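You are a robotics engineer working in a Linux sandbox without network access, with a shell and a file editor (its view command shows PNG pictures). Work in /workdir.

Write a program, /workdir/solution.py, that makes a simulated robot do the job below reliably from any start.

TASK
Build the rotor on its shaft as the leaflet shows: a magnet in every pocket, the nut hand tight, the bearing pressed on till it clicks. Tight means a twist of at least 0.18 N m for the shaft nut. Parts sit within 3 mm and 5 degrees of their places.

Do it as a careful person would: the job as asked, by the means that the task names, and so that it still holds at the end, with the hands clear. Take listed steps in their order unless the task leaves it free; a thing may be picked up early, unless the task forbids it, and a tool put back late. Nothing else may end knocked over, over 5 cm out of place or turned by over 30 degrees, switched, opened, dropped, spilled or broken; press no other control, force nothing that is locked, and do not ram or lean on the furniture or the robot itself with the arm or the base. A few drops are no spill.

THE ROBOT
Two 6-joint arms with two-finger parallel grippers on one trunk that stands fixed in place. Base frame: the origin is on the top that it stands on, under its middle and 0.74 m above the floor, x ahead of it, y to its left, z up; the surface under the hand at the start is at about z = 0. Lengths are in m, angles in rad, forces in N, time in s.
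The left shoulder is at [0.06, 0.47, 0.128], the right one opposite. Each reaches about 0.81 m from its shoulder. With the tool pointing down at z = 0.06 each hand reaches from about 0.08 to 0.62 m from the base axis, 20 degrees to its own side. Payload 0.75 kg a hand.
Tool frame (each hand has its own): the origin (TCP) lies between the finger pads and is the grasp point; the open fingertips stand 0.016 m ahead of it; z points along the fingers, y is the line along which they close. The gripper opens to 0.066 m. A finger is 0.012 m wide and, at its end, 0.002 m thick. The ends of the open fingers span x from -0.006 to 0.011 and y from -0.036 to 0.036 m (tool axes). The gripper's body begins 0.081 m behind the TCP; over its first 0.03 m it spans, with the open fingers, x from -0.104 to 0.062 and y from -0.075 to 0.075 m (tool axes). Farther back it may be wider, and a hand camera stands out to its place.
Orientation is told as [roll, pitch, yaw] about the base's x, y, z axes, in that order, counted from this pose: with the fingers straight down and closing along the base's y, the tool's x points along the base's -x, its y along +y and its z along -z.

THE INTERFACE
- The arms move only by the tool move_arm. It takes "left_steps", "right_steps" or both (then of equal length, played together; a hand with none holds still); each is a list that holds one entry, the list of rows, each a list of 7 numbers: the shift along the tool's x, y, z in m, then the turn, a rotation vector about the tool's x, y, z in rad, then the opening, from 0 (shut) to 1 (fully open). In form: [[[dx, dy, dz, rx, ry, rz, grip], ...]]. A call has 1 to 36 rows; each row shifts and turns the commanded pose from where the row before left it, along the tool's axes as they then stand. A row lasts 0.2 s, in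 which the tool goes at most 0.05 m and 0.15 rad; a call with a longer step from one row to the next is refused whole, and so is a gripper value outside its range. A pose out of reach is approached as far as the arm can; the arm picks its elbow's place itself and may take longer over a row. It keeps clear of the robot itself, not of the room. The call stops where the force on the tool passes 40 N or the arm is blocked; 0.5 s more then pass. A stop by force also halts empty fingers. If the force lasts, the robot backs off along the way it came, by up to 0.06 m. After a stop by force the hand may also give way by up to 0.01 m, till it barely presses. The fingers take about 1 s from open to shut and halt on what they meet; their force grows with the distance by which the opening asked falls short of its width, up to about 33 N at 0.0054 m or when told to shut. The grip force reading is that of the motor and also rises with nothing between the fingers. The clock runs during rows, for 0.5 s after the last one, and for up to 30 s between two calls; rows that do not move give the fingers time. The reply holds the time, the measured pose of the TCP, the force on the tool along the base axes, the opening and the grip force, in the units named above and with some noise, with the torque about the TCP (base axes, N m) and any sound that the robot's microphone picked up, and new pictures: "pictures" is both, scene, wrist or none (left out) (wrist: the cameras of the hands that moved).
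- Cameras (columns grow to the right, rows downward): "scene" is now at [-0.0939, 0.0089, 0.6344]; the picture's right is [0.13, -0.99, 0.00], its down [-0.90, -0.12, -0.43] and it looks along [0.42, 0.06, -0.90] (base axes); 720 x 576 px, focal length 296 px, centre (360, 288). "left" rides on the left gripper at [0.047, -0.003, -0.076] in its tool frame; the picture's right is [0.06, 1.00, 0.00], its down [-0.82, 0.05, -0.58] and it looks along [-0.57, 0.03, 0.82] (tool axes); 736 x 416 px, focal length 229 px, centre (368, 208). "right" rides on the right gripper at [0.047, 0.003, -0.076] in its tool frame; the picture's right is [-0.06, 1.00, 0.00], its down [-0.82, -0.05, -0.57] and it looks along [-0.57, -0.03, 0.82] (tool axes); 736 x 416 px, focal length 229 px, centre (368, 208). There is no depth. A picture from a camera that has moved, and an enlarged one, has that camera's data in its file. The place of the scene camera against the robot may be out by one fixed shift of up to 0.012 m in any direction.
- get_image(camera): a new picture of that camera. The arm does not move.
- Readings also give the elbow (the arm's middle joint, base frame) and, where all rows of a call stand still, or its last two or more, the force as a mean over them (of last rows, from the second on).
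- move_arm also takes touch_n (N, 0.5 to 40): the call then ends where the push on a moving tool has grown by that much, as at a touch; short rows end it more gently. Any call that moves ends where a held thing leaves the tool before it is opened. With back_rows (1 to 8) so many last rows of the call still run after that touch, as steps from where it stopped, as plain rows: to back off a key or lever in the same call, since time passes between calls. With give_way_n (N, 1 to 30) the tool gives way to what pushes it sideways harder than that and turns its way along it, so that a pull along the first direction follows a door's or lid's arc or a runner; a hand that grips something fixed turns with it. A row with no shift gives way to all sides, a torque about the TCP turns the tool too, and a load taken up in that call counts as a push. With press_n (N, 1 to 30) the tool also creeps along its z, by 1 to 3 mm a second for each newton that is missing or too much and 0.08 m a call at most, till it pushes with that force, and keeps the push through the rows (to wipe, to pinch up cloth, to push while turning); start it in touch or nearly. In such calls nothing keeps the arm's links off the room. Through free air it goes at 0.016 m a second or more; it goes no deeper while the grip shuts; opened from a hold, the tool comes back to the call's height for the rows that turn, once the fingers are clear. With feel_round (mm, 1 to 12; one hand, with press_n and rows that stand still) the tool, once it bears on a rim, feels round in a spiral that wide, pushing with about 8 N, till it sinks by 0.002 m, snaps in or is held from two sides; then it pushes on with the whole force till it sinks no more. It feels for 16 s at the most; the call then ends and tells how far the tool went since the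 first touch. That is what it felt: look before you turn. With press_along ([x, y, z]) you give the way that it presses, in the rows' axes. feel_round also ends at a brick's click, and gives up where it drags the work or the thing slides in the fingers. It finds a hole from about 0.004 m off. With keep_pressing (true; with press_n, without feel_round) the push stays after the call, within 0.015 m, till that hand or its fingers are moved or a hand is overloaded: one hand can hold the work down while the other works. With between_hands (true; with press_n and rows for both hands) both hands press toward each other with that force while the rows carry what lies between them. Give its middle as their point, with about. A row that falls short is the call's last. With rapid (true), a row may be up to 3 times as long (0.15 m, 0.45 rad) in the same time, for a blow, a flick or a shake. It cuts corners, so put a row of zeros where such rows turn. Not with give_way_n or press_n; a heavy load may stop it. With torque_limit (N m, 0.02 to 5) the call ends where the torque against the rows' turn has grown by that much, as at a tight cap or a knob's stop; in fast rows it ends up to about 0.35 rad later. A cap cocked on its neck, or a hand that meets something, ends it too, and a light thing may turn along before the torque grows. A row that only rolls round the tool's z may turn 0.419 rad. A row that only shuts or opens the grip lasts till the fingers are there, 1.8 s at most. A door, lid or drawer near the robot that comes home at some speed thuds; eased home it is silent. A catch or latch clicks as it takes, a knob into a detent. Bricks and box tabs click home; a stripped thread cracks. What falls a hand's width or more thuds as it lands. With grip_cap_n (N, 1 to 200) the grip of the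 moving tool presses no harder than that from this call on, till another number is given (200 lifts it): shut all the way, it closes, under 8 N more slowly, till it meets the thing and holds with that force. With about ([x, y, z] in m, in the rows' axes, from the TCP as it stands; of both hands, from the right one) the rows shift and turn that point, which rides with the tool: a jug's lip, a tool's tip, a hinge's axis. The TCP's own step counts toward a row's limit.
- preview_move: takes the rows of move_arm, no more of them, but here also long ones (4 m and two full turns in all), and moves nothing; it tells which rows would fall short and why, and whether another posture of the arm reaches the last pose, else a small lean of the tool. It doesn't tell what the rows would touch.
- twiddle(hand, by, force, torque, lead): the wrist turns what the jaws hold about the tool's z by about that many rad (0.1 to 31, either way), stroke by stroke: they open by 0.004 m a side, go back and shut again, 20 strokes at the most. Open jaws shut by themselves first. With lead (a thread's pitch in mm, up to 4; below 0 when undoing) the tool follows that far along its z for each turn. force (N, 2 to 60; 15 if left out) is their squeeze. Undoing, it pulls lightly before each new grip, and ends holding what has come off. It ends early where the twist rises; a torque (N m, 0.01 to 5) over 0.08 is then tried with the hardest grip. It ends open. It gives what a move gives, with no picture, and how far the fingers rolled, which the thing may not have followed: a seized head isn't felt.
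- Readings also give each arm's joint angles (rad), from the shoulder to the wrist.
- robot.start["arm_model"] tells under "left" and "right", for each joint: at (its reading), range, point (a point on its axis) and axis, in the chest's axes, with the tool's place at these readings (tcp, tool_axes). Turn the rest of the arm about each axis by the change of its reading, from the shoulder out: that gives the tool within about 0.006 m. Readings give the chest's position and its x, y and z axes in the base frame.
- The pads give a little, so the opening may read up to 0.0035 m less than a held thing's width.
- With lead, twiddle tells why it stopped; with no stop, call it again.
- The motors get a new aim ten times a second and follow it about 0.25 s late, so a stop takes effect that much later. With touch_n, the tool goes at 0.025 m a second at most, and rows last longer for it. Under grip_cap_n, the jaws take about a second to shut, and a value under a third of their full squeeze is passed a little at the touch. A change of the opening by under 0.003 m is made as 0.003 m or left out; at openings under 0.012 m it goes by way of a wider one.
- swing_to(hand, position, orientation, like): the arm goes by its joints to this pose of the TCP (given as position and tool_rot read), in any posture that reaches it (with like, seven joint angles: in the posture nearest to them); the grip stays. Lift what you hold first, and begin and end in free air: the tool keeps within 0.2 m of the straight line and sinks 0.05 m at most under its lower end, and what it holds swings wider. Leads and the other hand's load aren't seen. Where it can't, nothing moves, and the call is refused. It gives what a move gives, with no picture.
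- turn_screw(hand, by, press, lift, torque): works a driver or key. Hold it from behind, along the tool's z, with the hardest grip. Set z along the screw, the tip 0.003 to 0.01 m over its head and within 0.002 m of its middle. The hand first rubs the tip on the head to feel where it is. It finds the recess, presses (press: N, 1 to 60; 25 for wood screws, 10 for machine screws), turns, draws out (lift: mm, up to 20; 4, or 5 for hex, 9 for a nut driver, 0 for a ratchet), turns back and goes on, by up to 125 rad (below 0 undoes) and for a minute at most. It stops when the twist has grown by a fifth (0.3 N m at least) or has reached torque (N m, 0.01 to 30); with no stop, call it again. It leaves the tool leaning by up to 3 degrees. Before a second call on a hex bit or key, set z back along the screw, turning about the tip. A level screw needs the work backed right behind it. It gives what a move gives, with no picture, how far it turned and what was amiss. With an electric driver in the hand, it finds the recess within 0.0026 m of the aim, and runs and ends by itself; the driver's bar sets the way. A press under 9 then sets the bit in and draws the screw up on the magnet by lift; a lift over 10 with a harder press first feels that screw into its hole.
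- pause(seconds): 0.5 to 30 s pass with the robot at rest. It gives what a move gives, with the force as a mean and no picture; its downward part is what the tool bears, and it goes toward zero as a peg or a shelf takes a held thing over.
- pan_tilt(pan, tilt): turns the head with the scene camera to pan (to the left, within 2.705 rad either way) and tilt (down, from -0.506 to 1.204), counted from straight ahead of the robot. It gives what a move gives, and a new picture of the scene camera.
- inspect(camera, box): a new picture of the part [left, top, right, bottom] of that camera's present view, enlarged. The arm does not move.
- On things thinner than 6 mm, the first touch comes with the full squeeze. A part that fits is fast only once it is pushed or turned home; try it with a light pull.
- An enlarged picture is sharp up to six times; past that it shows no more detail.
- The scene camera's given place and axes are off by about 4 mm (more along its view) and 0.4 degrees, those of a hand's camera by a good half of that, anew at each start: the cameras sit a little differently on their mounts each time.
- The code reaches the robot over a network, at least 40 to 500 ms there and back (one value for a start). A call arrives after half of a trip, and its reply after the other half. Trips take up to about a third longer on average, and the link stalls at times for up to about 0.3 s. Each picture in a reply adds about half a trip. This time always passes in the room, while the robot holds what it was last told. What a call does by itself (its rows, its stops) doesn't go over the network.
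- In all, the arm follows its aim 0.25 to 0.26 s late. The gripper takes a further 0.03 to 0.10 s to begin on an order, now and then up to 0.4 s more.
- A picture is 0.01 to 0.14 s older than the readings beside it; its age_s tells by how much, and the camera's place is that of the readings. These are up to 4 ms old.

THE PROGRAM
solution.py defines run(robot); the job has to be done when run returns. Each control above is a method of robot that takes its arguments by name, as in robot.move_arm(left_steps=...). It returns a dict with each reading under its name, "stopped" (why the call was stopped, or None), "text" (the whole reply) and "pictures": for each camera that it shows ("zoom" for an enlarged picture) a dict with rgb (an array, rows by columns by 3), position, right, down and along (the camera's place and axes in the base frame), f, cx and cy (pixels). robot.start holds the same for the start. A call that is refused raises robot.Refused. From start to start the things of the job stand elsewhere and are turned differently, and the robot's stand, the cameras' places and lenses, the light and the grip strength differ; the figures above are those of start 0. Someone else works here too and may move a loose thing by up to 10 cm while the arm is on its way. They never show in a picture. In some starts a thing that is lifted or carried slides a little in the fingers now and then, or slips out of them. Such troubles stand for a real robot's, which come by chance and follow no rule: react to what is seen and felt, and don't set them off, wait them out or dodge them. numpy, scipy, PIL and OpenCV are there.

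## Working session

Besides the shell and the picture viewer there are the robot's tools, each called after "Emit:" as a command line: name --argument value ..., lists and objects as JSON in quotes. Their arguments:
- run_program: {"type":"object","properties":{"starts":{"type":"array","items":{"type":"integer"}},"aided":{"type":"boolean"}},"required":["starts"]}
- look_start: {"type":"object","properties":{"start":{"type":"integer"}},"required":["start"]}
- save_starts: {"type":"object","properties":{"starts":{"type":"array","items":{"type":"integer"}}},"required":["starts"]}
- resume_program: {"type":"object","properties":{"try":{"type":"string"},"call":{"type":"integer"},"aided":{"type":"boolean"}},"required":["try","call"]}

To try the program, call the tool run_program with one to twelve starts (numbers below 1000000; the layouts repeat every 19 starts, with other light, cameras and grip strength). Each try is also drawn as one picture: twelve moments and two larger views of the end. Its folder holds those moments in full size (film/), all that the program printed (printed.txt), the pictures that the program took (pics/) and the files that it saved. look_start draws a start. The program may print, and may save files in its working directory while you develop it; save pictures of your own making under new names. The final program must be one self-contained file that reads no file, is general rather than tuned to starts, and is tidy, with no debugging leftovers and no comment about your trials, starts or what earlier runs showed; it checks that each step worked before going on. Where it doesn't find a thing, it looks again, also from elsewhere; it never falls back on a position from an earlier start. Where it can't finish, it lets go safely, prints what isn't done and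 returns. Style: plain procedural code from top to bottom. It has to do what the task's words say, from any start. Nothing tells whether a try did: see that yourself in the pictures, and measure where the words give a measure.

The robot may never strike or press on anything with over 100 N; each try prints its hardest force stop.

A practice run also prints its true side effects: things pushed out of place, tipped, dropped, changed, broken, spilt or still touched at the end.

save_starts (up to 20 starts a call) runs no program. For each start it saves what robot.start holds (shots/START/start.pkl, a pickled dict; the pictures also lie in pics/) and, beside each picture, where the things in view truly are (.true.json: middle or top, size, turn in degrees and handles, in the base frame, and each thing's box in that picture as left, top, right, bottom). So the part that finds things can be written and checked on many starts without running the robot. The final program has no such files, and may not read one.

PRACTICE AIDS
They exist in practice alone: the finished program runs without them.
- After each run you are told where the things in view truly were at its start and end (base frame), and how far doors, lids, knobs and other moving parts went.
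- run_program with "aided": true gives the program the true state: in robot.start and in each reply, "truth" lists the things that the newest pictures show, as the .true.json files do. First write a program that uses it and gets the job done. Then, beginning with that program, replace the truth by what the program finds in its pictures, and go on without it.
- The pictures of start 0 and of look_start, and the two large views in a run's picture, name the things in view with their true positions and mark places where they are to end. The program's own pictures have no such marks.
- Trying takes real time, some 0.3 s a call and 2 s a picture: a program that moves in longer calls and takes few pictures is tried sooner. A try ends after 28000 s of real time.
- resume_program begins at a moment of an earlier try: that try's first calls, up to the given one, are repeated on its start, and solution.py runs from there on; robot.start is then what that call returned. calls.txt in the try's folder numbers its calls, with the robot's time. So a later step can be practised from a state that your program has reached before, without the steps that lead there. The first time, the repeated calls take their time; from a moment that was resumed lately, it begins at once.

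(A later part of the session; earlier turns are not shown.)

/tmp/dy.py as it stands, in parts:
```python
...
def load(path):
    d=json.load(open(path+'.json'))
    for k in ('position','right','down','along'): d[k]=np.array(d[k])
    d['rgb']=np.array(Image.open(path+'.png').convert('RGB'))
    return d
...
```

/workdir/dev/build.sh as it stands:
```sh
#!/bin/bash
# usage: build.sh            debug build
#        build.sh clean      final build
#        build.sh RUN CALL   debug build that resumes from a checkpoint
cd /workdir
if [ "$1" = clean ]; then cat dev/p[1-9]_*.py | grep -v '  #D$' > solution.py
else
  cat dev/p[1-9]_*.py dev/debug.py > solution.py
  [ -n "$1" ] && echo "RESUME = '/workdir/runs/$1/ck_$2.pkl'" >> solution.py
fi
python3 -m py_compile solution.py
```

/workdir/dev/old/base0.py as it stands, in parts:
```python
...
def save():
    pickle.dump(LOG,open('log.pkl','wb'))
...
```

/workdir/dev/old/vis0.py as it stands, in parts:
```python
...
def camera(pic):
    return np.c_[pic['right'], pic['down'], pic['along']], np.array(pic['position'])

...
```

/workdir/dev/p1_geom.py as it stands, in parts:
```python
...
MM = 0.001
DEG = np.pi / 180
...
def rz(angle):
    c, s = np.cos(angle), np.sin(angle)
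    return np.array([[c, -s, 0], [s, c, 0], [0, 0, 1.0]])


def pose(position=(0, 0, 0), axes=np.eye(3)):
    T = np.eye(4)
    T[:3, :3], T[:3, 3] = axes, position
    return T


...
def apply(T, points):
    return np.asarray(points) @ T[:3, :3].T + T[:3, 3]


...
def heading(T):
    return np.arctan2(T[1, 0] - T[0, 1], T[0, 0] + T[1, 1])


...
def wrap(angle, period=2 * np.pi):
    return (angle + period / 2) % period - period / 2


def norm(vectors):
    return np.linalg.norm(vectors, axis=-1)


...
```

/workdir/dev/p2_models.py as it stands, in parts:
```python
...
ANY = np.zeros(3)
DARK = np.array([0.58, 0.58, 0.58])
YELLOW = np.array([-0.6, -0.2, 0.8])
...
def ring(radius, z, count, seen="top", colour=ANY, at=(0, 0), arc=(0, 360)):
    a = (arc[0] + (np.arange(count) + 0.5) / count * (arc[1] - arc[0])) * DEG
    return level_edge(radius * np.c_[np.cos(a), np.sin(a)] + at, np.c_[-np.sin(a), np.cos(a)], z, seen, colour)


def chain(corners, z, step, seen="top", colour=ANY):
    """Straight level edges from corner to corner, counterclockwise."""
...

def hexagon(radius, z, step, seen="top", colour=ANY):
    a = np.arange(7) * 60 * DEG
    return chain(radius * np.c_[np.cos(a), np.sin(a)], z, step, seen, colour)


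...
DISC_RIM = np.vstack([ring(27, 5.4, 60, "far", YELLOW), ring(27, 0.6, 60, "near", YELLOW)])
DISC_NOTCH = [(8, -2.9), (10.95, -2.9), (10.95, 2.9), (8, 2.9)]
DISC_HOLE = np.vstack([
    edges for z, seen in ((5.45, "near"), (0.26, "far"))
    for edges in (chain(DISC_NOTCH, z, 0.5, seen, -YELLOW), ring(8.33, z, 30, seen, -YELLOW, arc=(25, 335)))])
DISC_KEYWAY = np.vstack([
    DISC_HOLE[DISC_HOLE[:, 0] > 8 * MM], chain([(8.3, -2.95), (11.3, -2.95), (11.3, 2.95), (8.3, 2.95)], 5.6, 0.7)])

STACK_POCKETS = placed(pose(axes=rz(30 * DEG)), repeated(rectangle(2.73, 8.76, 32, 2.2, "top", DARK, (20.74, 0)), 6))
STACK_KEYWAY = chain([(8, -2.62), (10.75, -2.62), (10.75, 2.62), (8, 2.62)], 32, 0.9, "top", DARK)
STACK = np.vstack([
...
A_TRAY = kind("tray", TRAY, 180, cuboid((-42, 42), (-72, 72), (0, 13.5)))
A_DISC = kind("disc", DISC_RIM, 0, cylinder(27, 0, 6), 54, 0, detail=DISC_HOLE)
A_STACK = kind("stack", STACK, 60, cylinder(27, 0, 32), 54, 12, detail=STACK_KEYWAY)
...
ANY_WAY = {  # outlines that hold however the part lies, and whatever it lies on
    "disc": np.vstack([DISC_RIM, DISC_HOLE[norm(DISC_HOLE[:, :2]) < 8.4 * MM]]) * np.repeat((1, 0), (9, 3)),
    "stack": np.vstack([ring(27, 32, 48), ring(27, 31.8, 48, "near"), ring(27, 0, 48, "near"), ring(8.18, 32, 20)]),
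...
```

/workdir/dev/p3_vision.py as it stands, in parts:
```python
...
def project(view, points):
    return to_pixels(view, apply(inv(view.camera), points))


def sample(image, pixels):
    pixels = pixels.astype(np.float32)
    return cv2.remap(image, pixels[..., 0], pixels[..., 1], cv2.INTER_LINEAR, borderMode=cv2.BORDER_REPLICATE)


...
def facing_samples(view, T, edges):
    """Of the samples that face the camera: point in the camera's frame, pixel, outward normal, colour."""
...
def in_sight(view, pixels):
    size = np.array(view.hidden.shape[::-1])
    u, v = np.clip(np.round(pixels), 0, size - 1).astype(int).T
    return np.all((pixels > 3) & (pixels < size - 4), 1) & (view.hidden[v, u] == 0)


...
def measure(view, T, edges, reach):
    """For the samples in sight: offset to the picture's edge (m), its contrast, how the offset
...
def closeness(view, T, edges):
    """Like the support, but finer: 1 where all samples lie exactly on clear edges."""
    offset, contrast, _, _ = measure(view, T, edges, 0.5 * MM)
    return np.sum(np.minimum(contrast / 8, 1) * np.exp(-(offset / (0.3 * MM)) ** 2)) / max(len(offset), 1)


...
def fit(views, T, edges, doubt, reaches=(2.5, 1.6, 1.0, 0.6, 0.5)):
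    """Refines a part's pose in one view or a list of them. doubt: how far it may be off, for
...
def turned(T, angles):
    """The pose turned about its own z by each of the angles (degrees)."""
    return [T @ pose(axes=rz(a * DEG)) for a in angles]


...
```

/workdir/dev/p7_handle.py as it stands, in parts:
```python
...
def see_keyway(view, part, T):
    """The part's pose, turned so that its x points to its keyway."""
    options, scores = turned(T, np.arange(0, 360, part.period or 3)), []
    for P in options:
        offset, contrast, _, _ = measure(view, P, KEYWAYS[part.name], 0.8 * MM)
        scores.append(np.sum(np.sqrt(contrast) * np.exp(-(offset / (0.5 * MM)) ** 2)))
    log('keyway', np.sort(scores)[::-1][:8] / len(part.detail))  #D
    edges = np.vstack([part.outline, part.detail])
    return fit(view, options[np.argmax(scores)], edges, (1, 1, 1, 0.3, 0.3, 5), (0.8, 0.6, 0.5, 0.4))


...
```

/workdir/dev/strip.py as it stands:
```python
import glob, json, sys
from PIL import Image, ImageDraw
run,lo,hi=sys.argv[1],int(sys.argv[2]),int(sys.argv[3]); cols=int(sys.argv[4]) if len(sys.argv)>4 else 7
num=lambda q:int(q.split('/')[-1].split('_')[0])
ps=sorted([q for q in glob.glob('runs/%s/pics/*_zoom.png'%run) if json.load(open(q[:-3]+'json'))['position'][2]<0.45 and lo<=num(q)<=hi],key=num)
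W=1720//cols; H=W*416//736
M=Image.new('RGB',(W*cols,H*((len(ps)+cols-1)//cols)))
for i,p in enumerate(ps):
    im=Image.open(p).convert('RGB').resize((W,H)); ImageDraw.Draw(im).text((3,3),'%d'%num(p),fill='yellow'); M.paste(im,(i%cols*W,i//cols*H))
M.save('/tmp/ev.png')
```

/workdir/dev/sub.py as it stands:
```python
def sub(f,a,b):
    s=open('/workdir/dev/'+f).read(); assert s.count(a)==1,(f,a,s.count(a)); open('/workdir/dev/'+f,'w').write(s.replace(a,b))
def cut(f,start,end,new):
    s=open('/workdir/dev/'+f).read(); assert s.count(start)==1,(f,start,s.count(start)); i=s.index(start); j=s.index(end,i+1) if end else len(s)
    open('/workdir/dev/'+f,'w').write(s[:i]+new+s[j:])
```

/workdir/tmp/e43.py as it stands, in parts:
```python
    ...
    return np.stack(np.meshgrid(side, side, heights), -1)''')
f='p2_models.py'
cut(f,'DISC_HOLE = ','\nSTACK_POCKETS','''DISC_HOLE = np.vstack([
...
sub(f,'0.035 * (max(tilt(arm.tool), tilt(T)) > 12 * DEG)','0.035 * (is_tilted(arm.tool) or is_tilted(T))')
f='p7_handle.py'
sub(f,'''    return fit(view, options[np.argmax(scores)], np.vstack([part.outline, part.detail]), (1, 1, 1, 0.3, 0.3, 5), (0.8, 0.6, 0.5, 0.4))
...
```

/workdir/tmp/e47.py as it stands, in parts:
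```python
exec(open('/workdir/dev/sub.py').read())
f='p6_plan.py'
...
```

View /tmp/ev.png

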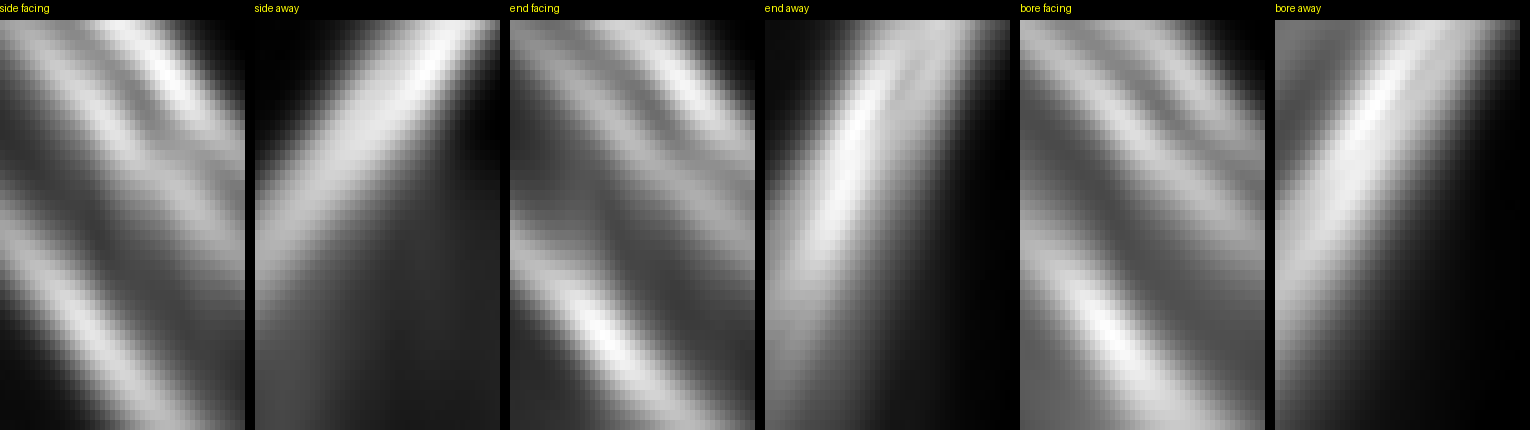

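```bash
cd /workdir; cat > /tmp/ky3.py <<'E'
exec(open('/workdir/dev/off.py').read())
from multiprocessing import Pool
rows=[r for r in pickle.load(open('/tmp/ky.pkl','rb')) if not r['tilt']]
def notch(half,end,start=8): return [(start,-half),(end,-half),(end,half),(start,half)]
BORE=DISC_HOLE[norm(DISC_HOLE[:,:2])<8.4*MM]
N1=np.vstack([chain(notch(3.35,11.45,8.4),6,0.4),chain(notch(2.65,10.75),5.3,0.4),chain(notch(2.65,10.75),0.7,0.4,"far",-YELLOW)])
N2=np.vstack([chain(notch(3.35,11.45,8.4),6,0.4),chain(notch(2.65,10.75),5.3,0.4,"far"),chain(notch(2.65,10.75),5.3,0.4,"near",-YELLOW),chain(notch(2.65,10.75),0.7,0.4,"far",-YELLOW)])
B2=np.vstack([ring(8.25,5.3,30,"near",-YELLOW,arc=(25,335)),ring(8.25,0.7,30,"far",-YELLOW,arc=(25,335))])
V={'old':(DISC_KEYWAY,DISC_HOLE),'N1':(N1,np.vstack([N1,BORE])),'N2':(N2,np.vstack([N2,B2]))}
def keyway(view,T,K,H,fine):
    options=turned(T,np.arange(0,360,3)); scores=[]
    for P in options:
        offset,contrast,_,_=measure(view,P,K,0.8*MM); scores.append(np.sum(np.sqrt(contrast)*np.exp(-(offset/(0.5*MM))**2)))
    edges=np.vstack([DISC_RIM,H]); P=options[np.argmax(scores)]
    fits=[fit(view,Q,edges,(1,1,1,0.3,0.3,5),(0.8,0.6,0.5,0.4)) for Q in turned(P,(-3,0,3) if fine else (0,))]
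    return max(fits,key=lambda Q:closeness(view,Q,K))
def one(i):
    r=rows[i]; v=SimpleNamespace(**dict(vars(r['view']),image=r['view'].image.astype(np.float32))); out={}
    err=lambda T:wrap(heading(T)/DEG-r['true'],360)
    for k,(K,H) in V.items():
        if r['kind']=='lying' and i%2==0:
            out[k]=err(keyway(v,r['T'],K,H,False))
            if k!='old': out[k+'f']=err(keyway(v,r['T'],K,H,True))
        elif r['kind']=='held2' and abs(r['err'])<20:
            for d in (0,-2,2):
                T=r['T']@pose(axes=rz((d-r['err'])*DEG))
                out[k+'%+d'%d]=err(fit(v,T,np.vstack([DISC_RIM,H]),(0.4,0.5,1.5,0.5,0.5,1.5),(1,0.6,0.5,0.4)))
    return out
with Pool(2) as p: out=p.map(one,range(len(rows)),8)
for k in sorted({k for o in out for k in o},key=lambda k:(k[-1].isdigit() and k[-2] in '+-',k)):
    e=np.array([o[k] for o in out if k in o]); g=e[np.abs(e)<8]
    print(k,len(e),'gross',len(e)-len(g),'%.2f %.2f'%(g.mean(),g.std()),np.histogram(g,np.arange(-5.5,6))[0])
print([(r['run'],r['n'],{k:round(x) for k,x in o.items()}) for r,o in zip(rows,out) if r['kind']=='lying' and any(abs(x)>8 for x in o.values())])
E
time python3 /tmp/ky3.py
```

```text
N1 240 gross 0 -0.37 0.72 [  1   2   1   3  79 142  10   2   0   0   0]
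N1f 240 gross 0 -0.32 0.64 [  1   0   1   2  78 146  10   2   0   0   0]
N2 240 gross 0 -0.27 0.86 [  1   3   2   3  58 158  11   0   2   2   0]
N2f 240 gross 0 -0.30 0.84 [  0   1   2   1  59 162  12   0   0   1   0]
old 240 gross 0 -0.03 0.88 [  0   0   2   9  60 107  52  10   0   0   0]
N1+0 97 gross 0 -0.02 0.47 [ 0  0  0  1 13 70 13  0  0  0  0]
N1+2 97 gross 0 0.50 0.71 [ 0  0  0  0  1 54 39  0  2  1  0]
N1-2 97 gross 0 -0.59 0.62 [ 0  0  2  3 48 43  1  0  0  0  0]
N2+0 97 gross 0 0.08 0.49 [ 0  0  0  1  8 72 16  0  0  0  0]
N2+2 97 gross 0 0.56 0.68 [ 0  0  0  0  2 48 43  1  3  0  0]
N2-2 97 gross 0 -0.49 0.76 [ 0  0  5  1 33 55  3  0  0  0  0]
old+0 97 gross 0 0.03 0.55 [ 0  0  0  0 16 60 20  1  0  0  0]
old+2 97 gross 0 0.76 0.59 [ 0  0  0  0  1 32 53 11  0  0  0]
old-2 97 gross 0 -0.73 0.65 [ 0  0  0 13 45 36  3  0  0  0  0]
[]
real	0m54.399s
user	1m42.416s
sys	0m1.548s
```

```bash
cd /workdir; python3 - <<'E'
s=open('/tmp/ky3.py').read()
s=s[:s.index('def one(i)')]+'''
from PIL import Image, ImageDraw
def strength(view,T,edges):
    _,pixels,normals,_=facing_samples(view,T,edges)
    slope=norm(sample(view.image,(pixels+0.7*normals)[None])-sample(view.image,(pixels-0.7*normals)[None]))[0]
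    return np.sum(np.sqrt(slope)*in_sight(view,pixels))
SIDES=N1[np.abs(N1[:,3])>0.5]
def one(i):
    r=rows[i]; v=SimpleNamespace(**dict(vars(r['view']),image=r['view'].image.astype(np.float32))); out={}
    err=lambda T:wrap(heading(T)/DEG-r['true'],360)
    K,H=V['N1']
    if r['kind']=='lying': T=keyway(v,r['T'],K,H,True)
    elif r['kind']=='held2' and abs(r['err'])<20: T=fit(v,r['T'],np.vstack([DISC_RIM,H]),(0.4,0.5,1.5,0.5,0.5,1.5),(1,0.6,0.5,0.4))
    else: return out,None
    out[r['kind']+' fit']=err(T)
    out[r['kind']+' scan']=err(max(turned(T,np.arange(-6,6.1,0.5)),key=lambda Q:strength(v,Q,N1)))
    out[r['kind']+' close']=err(max(turned(T,np.arange(-6,6.1,0.5)),key=lambda Q:closeness(v,Q,N1)))
    return out,T
with Pool(2) as p: res=p.map(one,range(len(rows)),8)
out=[o for o,_ in res]
for k in sorted({k for o in out for k in o}):
    e=np.array([o[k] for o in out if k in o]); g=e[np.abs(e)<9]
    print(k,len(e),'gross',len(e)-len(g),'%.2f %.2f'%(g.mean(),g.std()),np.histogram(g,np.arange(-6.5,7))[0])
sel=sorted([(r,o,T) for r,(o,T) in zip(rows,res) if o],key=lambda e:-max(abs(x) for x in e[1].values()))[:12]
M=Image.new('RGB',(6*280,2*280))
for i,(r,o,T) in enumerate(sel):
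    v=r['view']; T=T@pose(axes=rz(-list(o.values())[0]*DEG)); c=project(v,apply(T,np.array([(0.007,0,0.005)])))[0]; s=v.f/norm(T[:3,3]-v.camera[:3,3])*0.008
    im=Image.fromarray(np.clip(v.image.astype(float)**2/255,0,255).astype(np.uint8)).resize((280,280),Image.BICUBIC,box=(c[0]-s,c[1]-s,c[0]+s,c[1]+s)); d=ImageDraw.Draw(im)
    for q in (facing_samples(v,T,V['N1'][1])[1]+0.5-(c-s))*280/(2*s): d.point(tuple(q),fill='red')
    d.text((2,2),'%s %d %s %s'%(r['run'],r['n'],r['kind'],np.round(list(o.values()),1)),fill='white')
    M.paste(im,(i%6*280,i//6*280))
M.save('/tmp/ev.png')
'''
open('/tmp/ky4.py','w').write(s)
E
time python3 /tmp/ky4.py
```

```text
held2 close 97 gross 0 0.01 0.56 [ 0  0  0  0  1 17 60 19  0  0  0  0  0]
held2 fit 97 gross 0 -0.02 0.55 [ 0  0  0  0  1 16 63 17  0  0  0  0  0]
held2 scan 97 gross 0 -0.01 0.68 [ 0  0  0  1  0 20 56 18  2  0  0  0  0]
lying close 480 gross 0 -0.30 0.60 [  0   1   0   0   6 152 284  36   0   1   0   0   0]
lying fit 480 gross 0 -0.32 0.59 [  0   1   0   1   6 153 288  29   2   0   0   0   0]
lying scan 480 gross 0 -0.32 0.62 [  0   0   1   1  15 146 281  32   4   0   0   0   0]
real	0m24.505s
user	0m45.059s
sys	0m1.394s
```

View /tmp/ev.png

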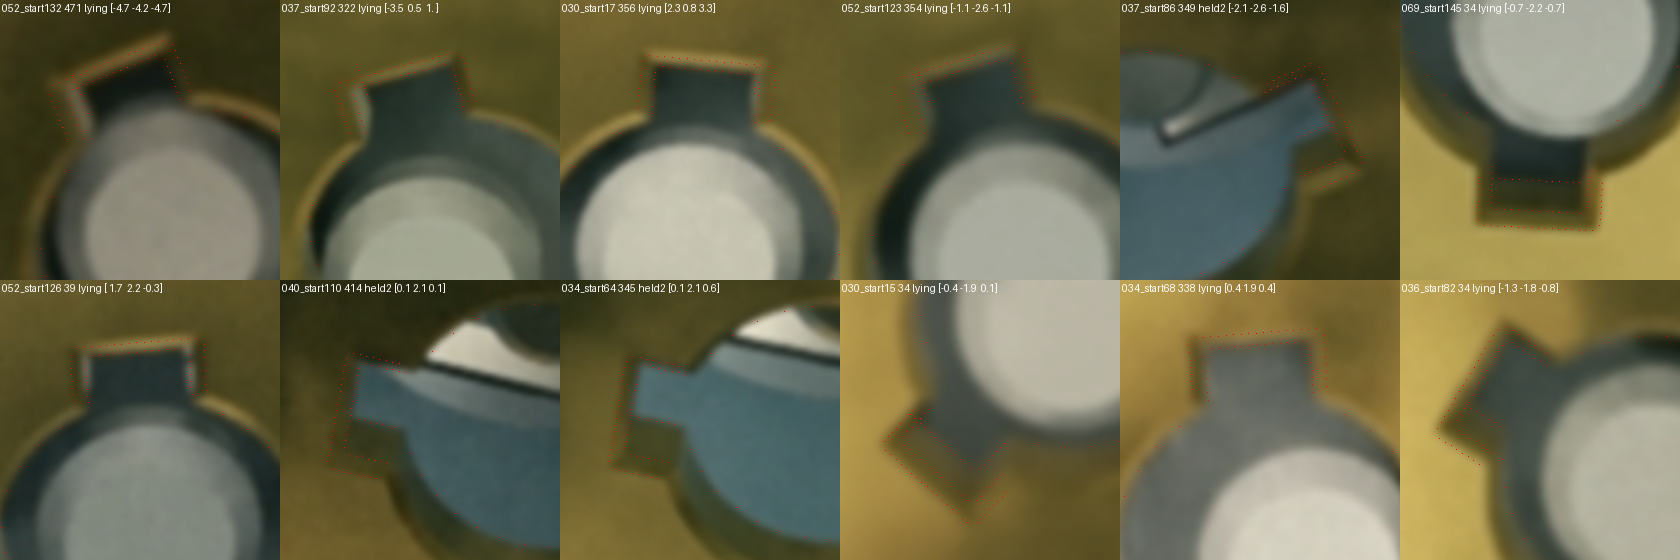

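```bash
cd /workdir; grep -n 'DISC_HOLE\|DISC_NOTCH\|DISC_KEYWAY\|\.detail' dev/p*_*.py | cut -c1-170; python3 - <<'E'
exec(open('/workdir/dev/sub.py').read())
cut('p2_models.py','DISC_NOTCH = [','STACK_POCKETS = ','''DISC_BORE = np.vstack([ring(8.33, z, 30, seen, -YELLOW, arc=(25, 335)) for z, seen in ((5.45, "near"), (0.26, "far"))])
DISC_KEYWAY = np.vstack([  # round its bevel, below the bevel, and at the foot of its wall
    notch(8.4, 11.45, 3.35, 6), notch(8, 10.75, 2.65, 5.3), notch(8, 10.75, 2.65, 0.7, 0.4, "far", -YELLOW)])

''')
sub('p2_models.py','''def hexagon(''','''def notch(start, end, half, z, step=0.4, seen="top", colour=ANY):
    return chain([(start, -half), (end, -half), (end, half), (start, half)], z, step, seen, colour)


def hexagon(''')
sub('p2_models.py','''STACK_KEYWAY = chain([(8, -2.62), (10.75, -2.62), (10.75, 2.62), (8, 2.62)], 32, 0.9, "top", DARK)''','''STACK_KEYWAY = notch(8, 10.75, 2.62, 32, 0.9, "top", DARK)''')
sub('p2_models.py','detail=DISC_HOLE)','detail=np.vstack([DISC_BORE, DISC_KEYWAY]))')
sub('p2_models.py','np.vstack([DISC_RIM, DISC_HOLE[norm(DISC_HOLE[:, :2]) < 8.4 * MM]])','np.vstack([DISC_RIM, DISC_BORE])')
sub('p7_handle.py','''    edges = np.vstack([part.outline, part.detail])
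    return fit(view, options[np.argmax(scores)], edges, (1, 1, 1, 0.3, 0.3, 5), (0.8, 0.6, 0.5, 0.4))
''','''    edges, starts = np.vstack([part.outline, part.detail]), turned(options[np.argmax(scores)], (0, -3, 3))
    fits = [fit(view, P, edges, (1, 1, 1, 0.3, 0.3, 5), (0.8, 0.6, 0.5, 0.4)) for P in starts]
    return max(fits, key=lambda P: closeness(view, P, edges))
''')
E
sed -n '/^DISC_RIM/,/^STACK = /p' dev/p2_models.py
cat > /tmp/ky5.py <<'E'
exec(open('/workdir/dev/off.py').read())
from multiprocessing import Pool
rows=[r for r in pickle.load(open('/tmp/ky.pkl','rb')) if not r['tilt']]
OLD=np.vstack([DISC_RIM,DISC_BORE,notch(8,10.95,2.9,5.45,0.5,'near',-YELLOW),notch(8,10.95,2.9,0.26,0.5,'far',-YELLOW)])
def one(i):
    r=rows[i]; v=SimpleNamespace(**dict(vars(r['view']),image=r['view'].image.astype(np.float32))); out={}
    err=lambda T:wrap(heading(T)/DEG-r['true'],360)
    E=np.vstack([A_DISC.outline,A_DISC.detail])
    if r['kind']=='lying':
        close=i+1<len(rows) and rows[i+1]['kind']=='held1'
        out['lying close' if close else 'lying far']=err(see_keyway(v,A_DISC,r['T']))
    elif r['kind']=='held2' and abs(r['err'])<20:
        T=fit(v,r['T'],E,(0.4,0.5,1.5,0.5,0.5,1.5),(1,0.6,0.5,0.4)); out['held']=err(T); out['share new']=closeness(v,T,E); out['share old']=closeness(v,r['T'],OLD)
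        out['dz']=(T[2,3]-r['T'][2,3])/MM; out['dxy']=norm(T[:2,3]-r['T'][:2,3])/MM
    return out
with Pool(2) as p: out=p.map(one,range(len(rows)),8)
for k in sorted({k for o in out for k in o}):
    e=np.array([o[k] for o in out if k in o]); print(k,len(e),'%.2f %.2f'%(e.mean(),e.std()),np.percentile(e,[0,1,5,50,95,99,100]))
E
python3 /tmp/ky5.py
```

```text
dev/p2_models.py:90:DISC_NOTCH = [(8, -2.9), (10.95, -2.9), (10.95, 2.9), (8, 2.9)]
dev/p2_models.py:91:DISC_HOLE = np.vstack([
dev/p2_models.py:93:    for edges in (chain(DISC_NOTCH, z, 0.5, seen, -YELLOW), ring(8.33, z, 30, seen, -YELLOW, arc=(25, 335)))])
dev/p2_models.py:94:DISC_KEYWAY = np.vstack([
dev/p2_models.py:95:    DISC_HOLE[DISC_HOLE[:, 0] > 8 * MM], chain([(8.3, -2.95), (11.3, -2.95), (11.3, 2.95), (8.3, 2.95)], 5.6, 0.7)])
dev/p2_models.py:152:A_DISC = kind("disc", DISC_RIM, 0, cylinder(27, 0, 6), 54, 0, detail=DISC_HOLE)
dev/p2_models.py:159:    "disc": np.vstack([DISC_RIM, DISC_HOLE[norm(DISC_HOLE[:, :2]) < 8.4 * MM]]) * np.repeat((1, 0), (9, 3)),
dev/p2_models.py:164:KEYWAYS = {"disc": DISC_KEYWAY, "stack": STACK_KEYWAY}
dev/p7_handle.py:10:    log('keyway', np.sort(scores)[::-1][:8] / len(part.detail))  #D
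dev/p7_handle.py:11:    edges = np.vstack([part.outline, part.detail])
dev/p7_handle.py:37:    edges = part.outline if just_taken else np.vstack([part.outline, part.detail])
DISC_RIM = np.vstack([ring(27, 5.4, 60, "far", YELLOW), ring(27, 0.6, 60, "near", YELLOW)])
DISC_BORE = np.vstack([ring(8.33, z, 30, seen, -YELLOW, arc=(25, 335)) for z, seen in ((5.45, "near"), (0.26, "far"))])
DISC_KEYWAY = np.vstack([  # round its bevel, below the bevel, and at the foot of its wall
    notch(8.4, 11.45, 3.35, 6), notch(8, 10.75, 2.65, 5.3), notch(8, 10.75, 2.65, 0.7, 0.4, "far", -YELLOW)])

STACK_POCKETS = placed(pose(axes=rz(30 * DEG)), repeated(rectangle(2.73, 8.76, 32, 2.2, "top", DARK, (20.74, 0)), 6))
STACK_KEYWAY = notch(8, 10.75, 2.62, 32, 0.9, "top", DARK)
STACK = np.vstack([
dxy 97 0.10 0.06 [0.   0.01 0.02 0.09 0.22 0.27 0.29]
dz 97 -0.01 0.07 [-0.15 -0.14 -0.12 -0.01  0.1   0.14  0.15]
held 97 -0.02 0.55 [-2.1  -1.24 -0.8  -0.02  0.81  1.06  1.17]
lying close 240 -0.17 0.51 [-3.49 -1.31 -0.89 -0.2   0.6   1.01  2.32]
lying far 240 -0.49 0.63 [-4.68 -1.61 -1.34 -0.45  0.57  0.93  1.09]
share new 97 0.71 0.05 [0.56 0.56 0.61 0.71 0.79 0.8  0.82]
share old 97 0.67 0.07 [0.51 0.52 0.54 0.69 0.76 0.79 0.79]
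```

```bash
cd /workdir; dev/build.sh
```

```text
(no output)
```

Emit:
run_program --starts '[146,147,148,149,150,151,152,153,154,155,156,1084]' --aided true

```text
start 146: the program ran to its end; ended at 930 s after 572 calls; force stops 0; side effects: none; picture: runs/077_start146/film.png
truly, at the start (base frame, m): lamination stack middle [0.206, 0.055, 0.016], turned 51.0 degrees; brass end disc middle [0.065, 0.092, 0.017], turned -120.0 degrees; brass end disc middle [0.065, 0.188, 0.017], turned -40.0 degrees; magnet blank middle [0.072, -0.19, 0.02], turned -90.0 degrees; magnet blank middle [0.072, -0.24, 0.02], turned -90.0 degrees; magnet blank middle [0.072, -0.29, 0.02], turned -90.0 degrees; magnet blank middle [0.128, -0.19, 0.02], turned -90.0 degrees; magnet blank middle [0.128, -0.24, 0.02], turned -90.0 degrees; magnet blank middle [0.128, -0.29, 0.02], turned -90.0 degrees; shaft nut middle [0.211, -0.283, 0.005], turned -143.0 degrees; rotor bearing middle [0.228, -0.351, 0.005], turned -149.0 degrees; clipboard middle [0.365, 0.41, 0.009], turned -95.0 degrees
truly, at the end (base frame, m): lamination stack middle [0.1, -0.05, 0.066], turned -92.0 degrees; brass end disc middle [0.1, -0.05, 0.085], turned -92.0 degrees; brass end disc middle [0.1, -0.05, 0.047], turned -91.0 degrees; shaft nut middle [0.1, -0.05, 0.092], turned 106.0 degrees; rotor bearing middle [0.1, -0.05, 0.104], turned 91.0 degrees; clipboard middle [0.365, 0.41, 0.009], turned -95.0 degrees
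The nut is tightened with 0.34 N m.
The bearing is home, with a click.

start 147: the program ran to its end; ended at 1229 s after 713 calls; force stops 0; side effects: none; picture: runs/077_start147/film.png
truly, at the start (base frame, m): lamination stack middle [0.274, 0.128, 0.016], turned -19.0 degrees; brass end disc middle [0.165, 0.092, 0.017], turned -120.0 degrees; brass end disc middle [0.165, 0.188, 0.017], turned -40.0 degrees; magnet blank middle [0.172, -0.19, 0.02], turned -90.0 degrees; magnet blank middle [0.172, -0.24, 0.02], turned -90.0 degrees; magnet blank middle [0.172, -0.29, 0.02], turned -90.0 degrees; magnet blank middle [0.228, -0.19, 0.02], turned -90.0 degrees; magnet blank middle [0.228, -0.24, 0.02], turned -90.0 degrees; magnet blank middle [0.228, -0.29, 0.02], turned -90.0 degrees; shaft nut middle [0.14, 0.022, 0.005], turned -144.0 degrees; rotor bearing middle [0.335, -0.379, 0.005], turned -127.0 degrees; clipboard middle [0.465, 0.41, 0.009], turned -95.0 degrees; rotor leaflet middle [0.452, -0.073, 0.133], turned -95.0 degrees
truly, at the end (base frame, m): lamination stack middle [0.2, -0.05, 0.066], turned -88.0 degrees; brass end disc middle [0.2, -0.05, 0.085], turned -91.0 degrees; brass end disc middle [0.2, -0.05, 0.047], turned -88.0 degrees; rotor bearing middle [0.2, -0.05, 0.104], turned -148.0 degrees; clipboard middle [0.465, 0.41, 0.009], turned -95.0 degrees; rotor leaflet middle [0.452, -0.073, 0.133], turned -95.0 degrees
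The nut is tightened with 0.33 N m.
The bearing is home, with a click.

start 148: the program ran to its end; ended at 923 s after 547 calls; force stops 0; side effects: none; picture: runs/077_start148/film.png
truly, at the start (base frame, m): lamination stack middle [0.357, 0.018, 0.016], turned 147.0 degrees; brass end disc middle [0.215, 0.142, 0.017], turned -120.0 degrees; brass end disc middle [0.215, 0.238, 0.017], turned -40.0 degrees; magnet blank middle [0.222, -0.14, 0.02], turned -90.0 degrees; magnet blank middle [0.222, -0.19, 0.02], turned -90.0 degrees; magnet blank middle [0.222, -0.24, 0.02], turned -90.0 degrees; magnet blank middle [0.278, -0.14, 0.02], turned -90.0 degrees; magnet blank middle [0.278, -0.19, 0.02], turned -90.0 degrees; magnet blank middle [0.278, -0.24, 0.02], turned -90.0 degrees; shaft nut middle [0.368, -0.286, 0.005], turned 49.0 degrees; rotor bearing middle [0.119, -0.108, 0.005], turned 40.0 degrees; clipboard middle [0.515, 0.46, 0.009], turned -95.0 degrees; rotor leaflet middle [0.535, 0.067, 0.133], turned -95.0 degrees
truly, at the end (base frame, m): lamination stack middle [0.25, 0.0, 0.066], turned -90.0 degrees; brass end disc middle [0.25, 0.0, 0.047], turned -90.0 degrees; brass end disc middle [0.25, 0.0, 0.085], turned -87.0 degrees; rotor bearing middle [0.25, 0.0, 0.104], turned -76.0 degrees; clipboard middle [0.515, 0.46, 0.009], turned -95.0 degrees
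The nut is tightened with 0.36 N m.
The bearing is home, with a click.

start 149: the program ran to its end; ended at 1189 s after 629 calls; force stops 0; side effects: none; picture: runs/077_start149/film.png
truly, at the start (base frame, m): lamination stack middle [0.018, 0.264, 0.016], turned 97.0 degrees; brass end disc middle [0.114, 0.144, 0.017], turned -116.0 degrees; brass end disc middle [0.115, 0.238, 0.017], turned -40.0 degrees; magnet blank middle [0.122, -0.14, 0.02], turned -90.0 degrees; magnet blank middle [0.122, -0.19, 0.02], turned -90.0 degrees; magnet blank middle [0.122, -0.24, 0.02], turned -90.0 degrees; magnet blank middle [0.178, -0.14, 0.02], turned -90.0 degrees; magnet blank middle [0.178, -0.19, 0.02], turned -90.0 degrees; magnet blank middle [0.178, -0.24, 0.02], turned -90.0 degrees; shaft nut middle [0.206, 0.067, 0.005], turned 176.0 degrees; rotor bearing middle [0.247, -0.266, 0.005], turned 11.0 degrees; rotor leaflet middle [0.458, 0.041, 0.133], turned -103.0 degrees
truly, at the end (base frame, m): lamination stack middle [0.15, 0.0, 0.066], turned -91.0 degrees; brass end disc middle [0.15, 0.0, 0.085], turned -91.0 degrees; brass end disc middle [0.15, 0.0, 0.047], turned -91.0 degrees; shaft nut middle [0.15, 0.0, 0.092], turned -16.0 degrees; rotor bearing middle [0.15, 0.0, 0.104], turned 142.0 degrees; clipboard middle [0.415, 0.46, 0.009], turned -95.0 degrees
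The nut is tightened with 0.38 N m.
The bearing is home, with a click.

start 150: the program ran to its end; ended at 1055 s after 636 calls; force stops 0; side effects: none; picture: runs/077_start150/film.png
truly, at the start (base frame, m): lamination stack middle [0.284, 0.265, 0.016], turned 147.0 degrees; brass end disc middle [0.165, 0.142, 0.017], turned -120.0 degrees; brass end disc middle [0.165, 0.238, 0.017], turned -40.0 degrees; magnet blank middle [0.172, -0.14, 0.02], turned -90.0 degrees; magnet blank middle [0.172, -0.19, 0.02], turned -90.0 degrees; magnet blank middle [0.172, -0.24, 0.02], turned -90.0 degrees; magnet blank middle [0.228, -0.14, 0.02], turned -90.0 degrees; magnet blank middle [0.228, -0.19, 0.02], turned -90.0 degrees; magnet blank middle [0.228, -0.24, 0.02], turned -90.0 degrees; shaft nut middle [0.272, 0.032, 0.005], turned 125.0 degrees; rotor bearing middle [0.019, -0.109, 0.005], turned -141.0 degrees; rotor leaflet middle [0.449, -0.125, 0.133], turned -97.0 degrees
truly, at the end (base frame, m): lamination stack middle [0.2, 0.0, 0.066], turned -91.0 degrees; brass end disc middle [0.2, 0.0, 0.047], turned -90.0 degrees; brass end disc middle [0.2, 0.0, 0.085], turned -91.0 degrees; shaft nut middle [0.2, 0.0, 0.092], turned 135.0 degrees; rotor bearing middle [0.2, 0.0, 0.104], turned 68.0 degrees; clipboard middle [0.465, 0.46, 0.009], turned -95.0 degrees; rotor leaflet middle [0.449, -0.125, 0.133], turned -97.0 degrees
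The nut is tightened with 0.35 N m.
The bearing is home, with a click.

start 151: the program ran to its end; ended at 910 s after 576 calls; force stops 0; side effects: none; picture: runs/077_start151/film.png
truly, at the start (base frame, m): lamination stack middle [0.262, 0.049, 0.016], turned 82.0 degrees; brass end disc middle [0.117, 0.142, 0.017], turned -106.0 degrees; brass end disc middle [0.115, 0.238, 0.017], turned -40.0 degrees; magnet blank middle [0.122, -0.14, 0.02], turned -90.0 degrees; magnet blank middle [0.122, -0.19, 0.02], turned -90.0 degrees; magnet blank middle [0.122, -0.24, 0.02], turned -90.0 degrees; magnet blank middle [0.178, -0.14, 0.02], turned -90.0 degrees; magnet blank middle [0.178, -0.19, 0.02], turned -90.0 degrees; magnet blank middle [0.178, -0.24, 0.02], turned -90.0 degrees; shaft nut middle [-0.024, -0.243, 0.005], turned -52.0 degrees; rotor bearing middle [0.277, -0.251, 0.005], turned 83.0 degrees; clipboard middle [0.415, 0.46, 0.009], turned -95.0 degrees; rotor leaflet middle [0.472, 0.019, 0.133], turned -100.0 degrees
truly, at the end (base frame, m): lamination stack middle [0.15, 0.0, 0.066], turned -90.0 degrees; brass end disc middle [0.15, 0.0, 0.085], turned -91.0 degrees; brass end disc middle [0.15, 0.0, 0.047], turned -89.0 degrees; rotor bearing middle [0.15, 0.0, 0.104], turned -97.0 degrees; clipboard middle [0.415, 0.46, 0.009], turned -95.0 degrees
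The nut is tightened with 0.38 N m.
The bearing is home, with a click.

start 152: the program ran to its end; ended at 970 s after 602 calls; force stops 0; side effects: none; picture: runs/077_start152/film.png
truly, at the start (base frame, m): lamination stack middle [0.351, 0.041, 0.016], turned 68.0 degrees; brass end disc middle [0.215, 0.142, 0.017], turned -120.0 degrees; brass end disc middle [0.215, 0.238, 0.017], turned -40.0 degrees; magnet blank middle [0.222, -0.14, 0.02], turned -90.0 degrees; magnet blank middle [0.222, -0.19, 0.02], turned -90.0 degrees; magnet blank middle [0.222, -0.24, 0.02], turned -90.0 degrees; magnet blank middle [0.278, -0.14, 0.02], turned -90.0 degrees; magnet blank middle [0.278, -0.19, 0.02], turned -90.0 degrees; magnet blank middle [0.278, -0.24, 0.02], turned -90.0 degrees; shaft nut middle [0.348, -0.096, 0.005], turned 174.0 degrees; rotor bearing middle [0.109, -0.245, 0.005], turned -10.0 degrees; clipboard middle [0.515, 0.46, 0.009], turned -95.0 degrees
truly, at the end (base frame, m): lamination stack middle [0.25, 0.0, 0.066], turned -89.0 degrees; brass end disc middle [0.25, 0.0, 0.047], turned -89.0 degrees; brass end disc middle [0.25, 0.0, 0.085], turned -87.0 degrees; shaft nut middle [0.25, 0.0, 0.092], turned -75.0 degrees; rotor bearing middle [0.25, 0.0, 0.104], turned -79.0 degrees; clipboard middle [0.515, 0.46, 0.009], turned -95.0 degrees
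The nut is tightened with 0.35 N m.
The bearing is home, with a click.

start 153: the program ran to its end; ended at 1139 s after 571 calls; force stops 0; side effects: none; picture: runs/077_start153/film.png
truly, at the start (base frame, m): lamination stack middle [0.375, -0.094, 0.016], turned 15.0 degrees; brass end disc middle [0.215, 0.142, 0.017], turned -120.0 degrees; brass end disc middle [0.215, 0.238, 0.017], turned -40.0 degrees; magnet blank middle [0.222, -0.14, 0.02], turned -90.0 degrees; magnet blank middle [0.222, -0.19, 0.02], turned -90.0 degrees; magnet blank middle [0.222, -0.24, 0.02], turned -90.0 degrees; magnet blank middle [0.278, -0.14, 0.02], turned -90.0 degrees; magnet blank middle [0.278, -0.19, 0.02], turned -90.0 degrees; magnet blank middle [0.278, -0.24, 0.02], turned -90.0 degrees; shaft nut middle [0.375, 0.137, 0.005], turned -79.0 degrees; rotor bearing middle [0.061, -0.094, 0.005], turned 24.0 degrees; clipboard middle [0.515, 0.46, 0.009], turned -95.0 degrees; rotor leaflet middle [0.525, -0.009, 0.133], turned -89.0 degrees
truly, at the end (base frame, m): lamination stack middle [0.25, 0.0, 0.066], turned -93.0 degrees; brass end disc middle [0.25, 0.0, 0.085], turned -93.0 degrees; brass end disc middle [0.25, 0.0, 0.047], turned -89.0 degrees; shaft nut middle [0.25, 0.0, 0.092], turned 42.0 degrees; rotor bearing middle [0.25, 0.0, 0.104], turned 154.0 degrees; clipboard middle [0.515, 0.46, 0.009], turned -95.0 degrees
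The nut is tightened with 0.34 N m.
The bearing is home, with a click.

start 154: the program ran to its end; ended at 1088 s after 645 calls; force stops 0; side effects: none; picture: runs/077_start154/film.png
truly, at the start (base frame, m): lamination stack middle [0.249, 0.264, 0.016], turned 140.0 degrees; brass end disc middle [0.114, 0.24, 0.017], turned -127.0 degrees; brass end disc middle [0.115, 0.338, 0.017], turned -40.0 degrees; magnet blank middle [0.122, -0.04, 0.02], turned -90.0 degrees; magnet blank middle [0.122, -0.09, 0.02], turned -90.0 degrees; magnet blank middle [0.122, -0.14, 0.02], turned -90.0 degrees; magnet blank middle [0.178, -0.04, 0.02], turned -90.0 degrees; magnet blank middle [0.178, -0.09, 0.02], turned -90.0 degrees; magnet blank middle [0.178, -0.14, 0.02], turned -90.0 degrees; shaft nut middle [0.107, -0.213, 0.005], turned -80.0 degrees; rotor bearing middle [0.255, 0.038, 0.005], turned -30.0 degrees; clipboard middle [0.415, 0.56, 0.009], turned -95.0 degrees; rotor leaflet middle [0.43, 0.022, 0.133], turned -92.0 degrees
truly, at the end (base frame, m): lamination stack middle [0.15, 0.1, 0.066], turned -91.0 degrees; brass end disc middle [0.15, 0.1, 0.047], turned -92.0 degrees; brass end disc middle [0.15, 0.1, 0.085], turned -88.0 degrees; rotor bearing middle [0.15, 0.1, 0.104], turned 91.0 degrees; clipboard middle [0.415, 0.56, 0.009], turned -95.0 degrees
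The nut is tightened with 0.38 N m.
The bearing is home, with a click.

start 155: the program ran to its end; ended at 893 s after 561 calls; force stops 0; side effects: none; picture: runs/077_start155/film.png
truly, at the start (base frame, m): lamination stack middle [0.286, 0.175, 0.016], turned -36.0 degrees; brass end disc middle [0.165, 0.142, 0.017], turned -120.0 degrees; brass end disc middle [0.167, 0.238, 0.017], turned -44.0 degrees; magnet blank middle [0.172, -0.14, 0.02], turned -90.0 degrees; magnet blank middle [0.172, -0.19, 0.02], turned -90.0 degrees; magnet blank middle [0.172, -0.24, 0.02], turned -90.0 degrees; magnet blank middle [0.228, -0.14, 0.02], turned -90.0 degrees; magnet blank middle [0.228, -0.19, 0.02], turned -90.0 degrees; magnet blank middle [0.228, -0.24, 0.02], turned -90.0 degrees; shaft nut middle [0.36, -0.293, 0.005], turned -162.0 degrees; rotor bearing middle [0.319, 0.057, 0.005], turned -38.0 degrees; rotor leaflet middle [0.513, -0.037, 0.133], turned -87.0 degrees
truly, at the end (base frame, m): lamination stack middle [0.2, 0.0, 0.066], turned -92.0 degrees; brass end disc middle [0.2, 0.0, 0.085], turned -91.0 degrees; brass end disc middle [0.2, 0.0, 0.047], turned -93.0 degrees; rotor bearing middle [0.2, 0.0, 0.104], turned -168.0 degrees; clipboard middle [0.465, 0.46, 0.009], turned -95.0 degrees
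The nut is tightened with 0.39 N m.
The bearing is home, with a click.

start 156: the program ran to its end; ended at 878 s after 541 calls; force stops 0; side effects: none; picture: runs/077_start156/film.png
truly, at the start (base frame, m): lamination stack middle [0.266, 0.173, 0.016], turned -23.0 degrees; brass end disc middle [0.115, 0.092, 0.017], turned -120.0 degrees; brass end disc middle [0.114, 0.186, 0.017], turned -31.0 degrees; magnet blank middle [0.122, -0.19, 0.02], turned -90.0 degrees; magnet blank middle [0.122, -0.24, 0.02], turned -90.0 degrees; magnet blank middle [0.122, -0.29, 0.02], turned -90.0 degrees; magnet blank middle [0.178, -0.19, 0.02], turned -90.0 degrees; magnet blank middle [0.178, -0.24, 0.02], turned -90.0 degrees; magnet blank middle [0.178, -0.29, 0.02], turned -90.0 degrees; shaft nut middle [0.005, -0.171, 0.005], turned 32.0 degrees; rotor bearing middle [0.21, -0.387, 0.005], turned -22.0 degrees; clipboard middle [0.415, 0.41, 0.009], turned -95.0 degrees; rotor leaflet middle [0.406, -0.131, 0.133], turned -82.0 degrees
truly, at the end (base frame, m): lamination stack middle [0.15, -0.05, 0.066], turned -91.0 degrees; brass end disc middle [0.15, -0.05, 0.047], turned -88.0 degrees; brass end disc middle [0.15, -0.05, 0.085], turned -90.0 degrees; rotor bearing middle [0.15, -0.05, 0.104], turned -23.0 degrees; clipboard middle [0.415, 0.41, 0.009], turned -95.0 degrees; rotor leaflet middle [0.406, -0.131, 0.133], turned -82.0 degrees
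The nut is tightened with 0.33 N m.
The bearing is home, with a click.

start 1084: the program ran to its end; ended at 1180 s after 668 calls; force stops 0; side effects: none; picture: runs/077_start1084/film.png
truly, at the start (base frame, m): lamination stack middle [0.375, -0.094, 0.016], turned 15.0 degrees; brass end disc middle [0.215, 0.142, 0.017], turned -120.0 degrees; brass end disc middle [0.215, 0.238, 0.017], turned -40.0 degrees; magnet blank middle [0.222, -0.14, 0.02], turned -90.0 degrees; magnet blank middle [0.222, -0.19, 0.02], turned -90.0 degrees; magnet blank middle [0.222, -0.24, 0.02], turned -90.0 degrees; magnet blank middle [0.278, -0.14, 0.02], turned -90.0 degrees; magnet blank middle [0.278, -0.19, 0.02], turned -90.0 degrees; magnet blank middle [0.278, -0.24, 0.02], turned -90.0 degrees; shaft nut middle [0.375, 0.137, 0.005], turned -79.0 degrees; rotor bearing middle [0.061, -0.094, 0.005], turned 24.0 degrees; rotor leaflet middle [0.525, -0.009, 0.133], turned -89.0 degrees
truly, at the end (base frame, m): lamination stack middle [0.25, 0.0, 0.066], turned -91.0 degrees; brass end disc middle [0.25, 0.0, 0.085], turned -91.0 degrees; brass end disc middle [0.25, 0.0, 0.047], turned -92.0 degrees; shaft nut middle [0.25, 0.0, 0.092], turned 29.0 degrees; rotor bearing middle [0.25, 0.0, 0.104], turned -86.0 degrees; clipboard middle [0.515, 0.46, 0.009], turned -95.0 degrees
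The nut is tightened with 0.34 N m.
The bearing is home, with a click.
```

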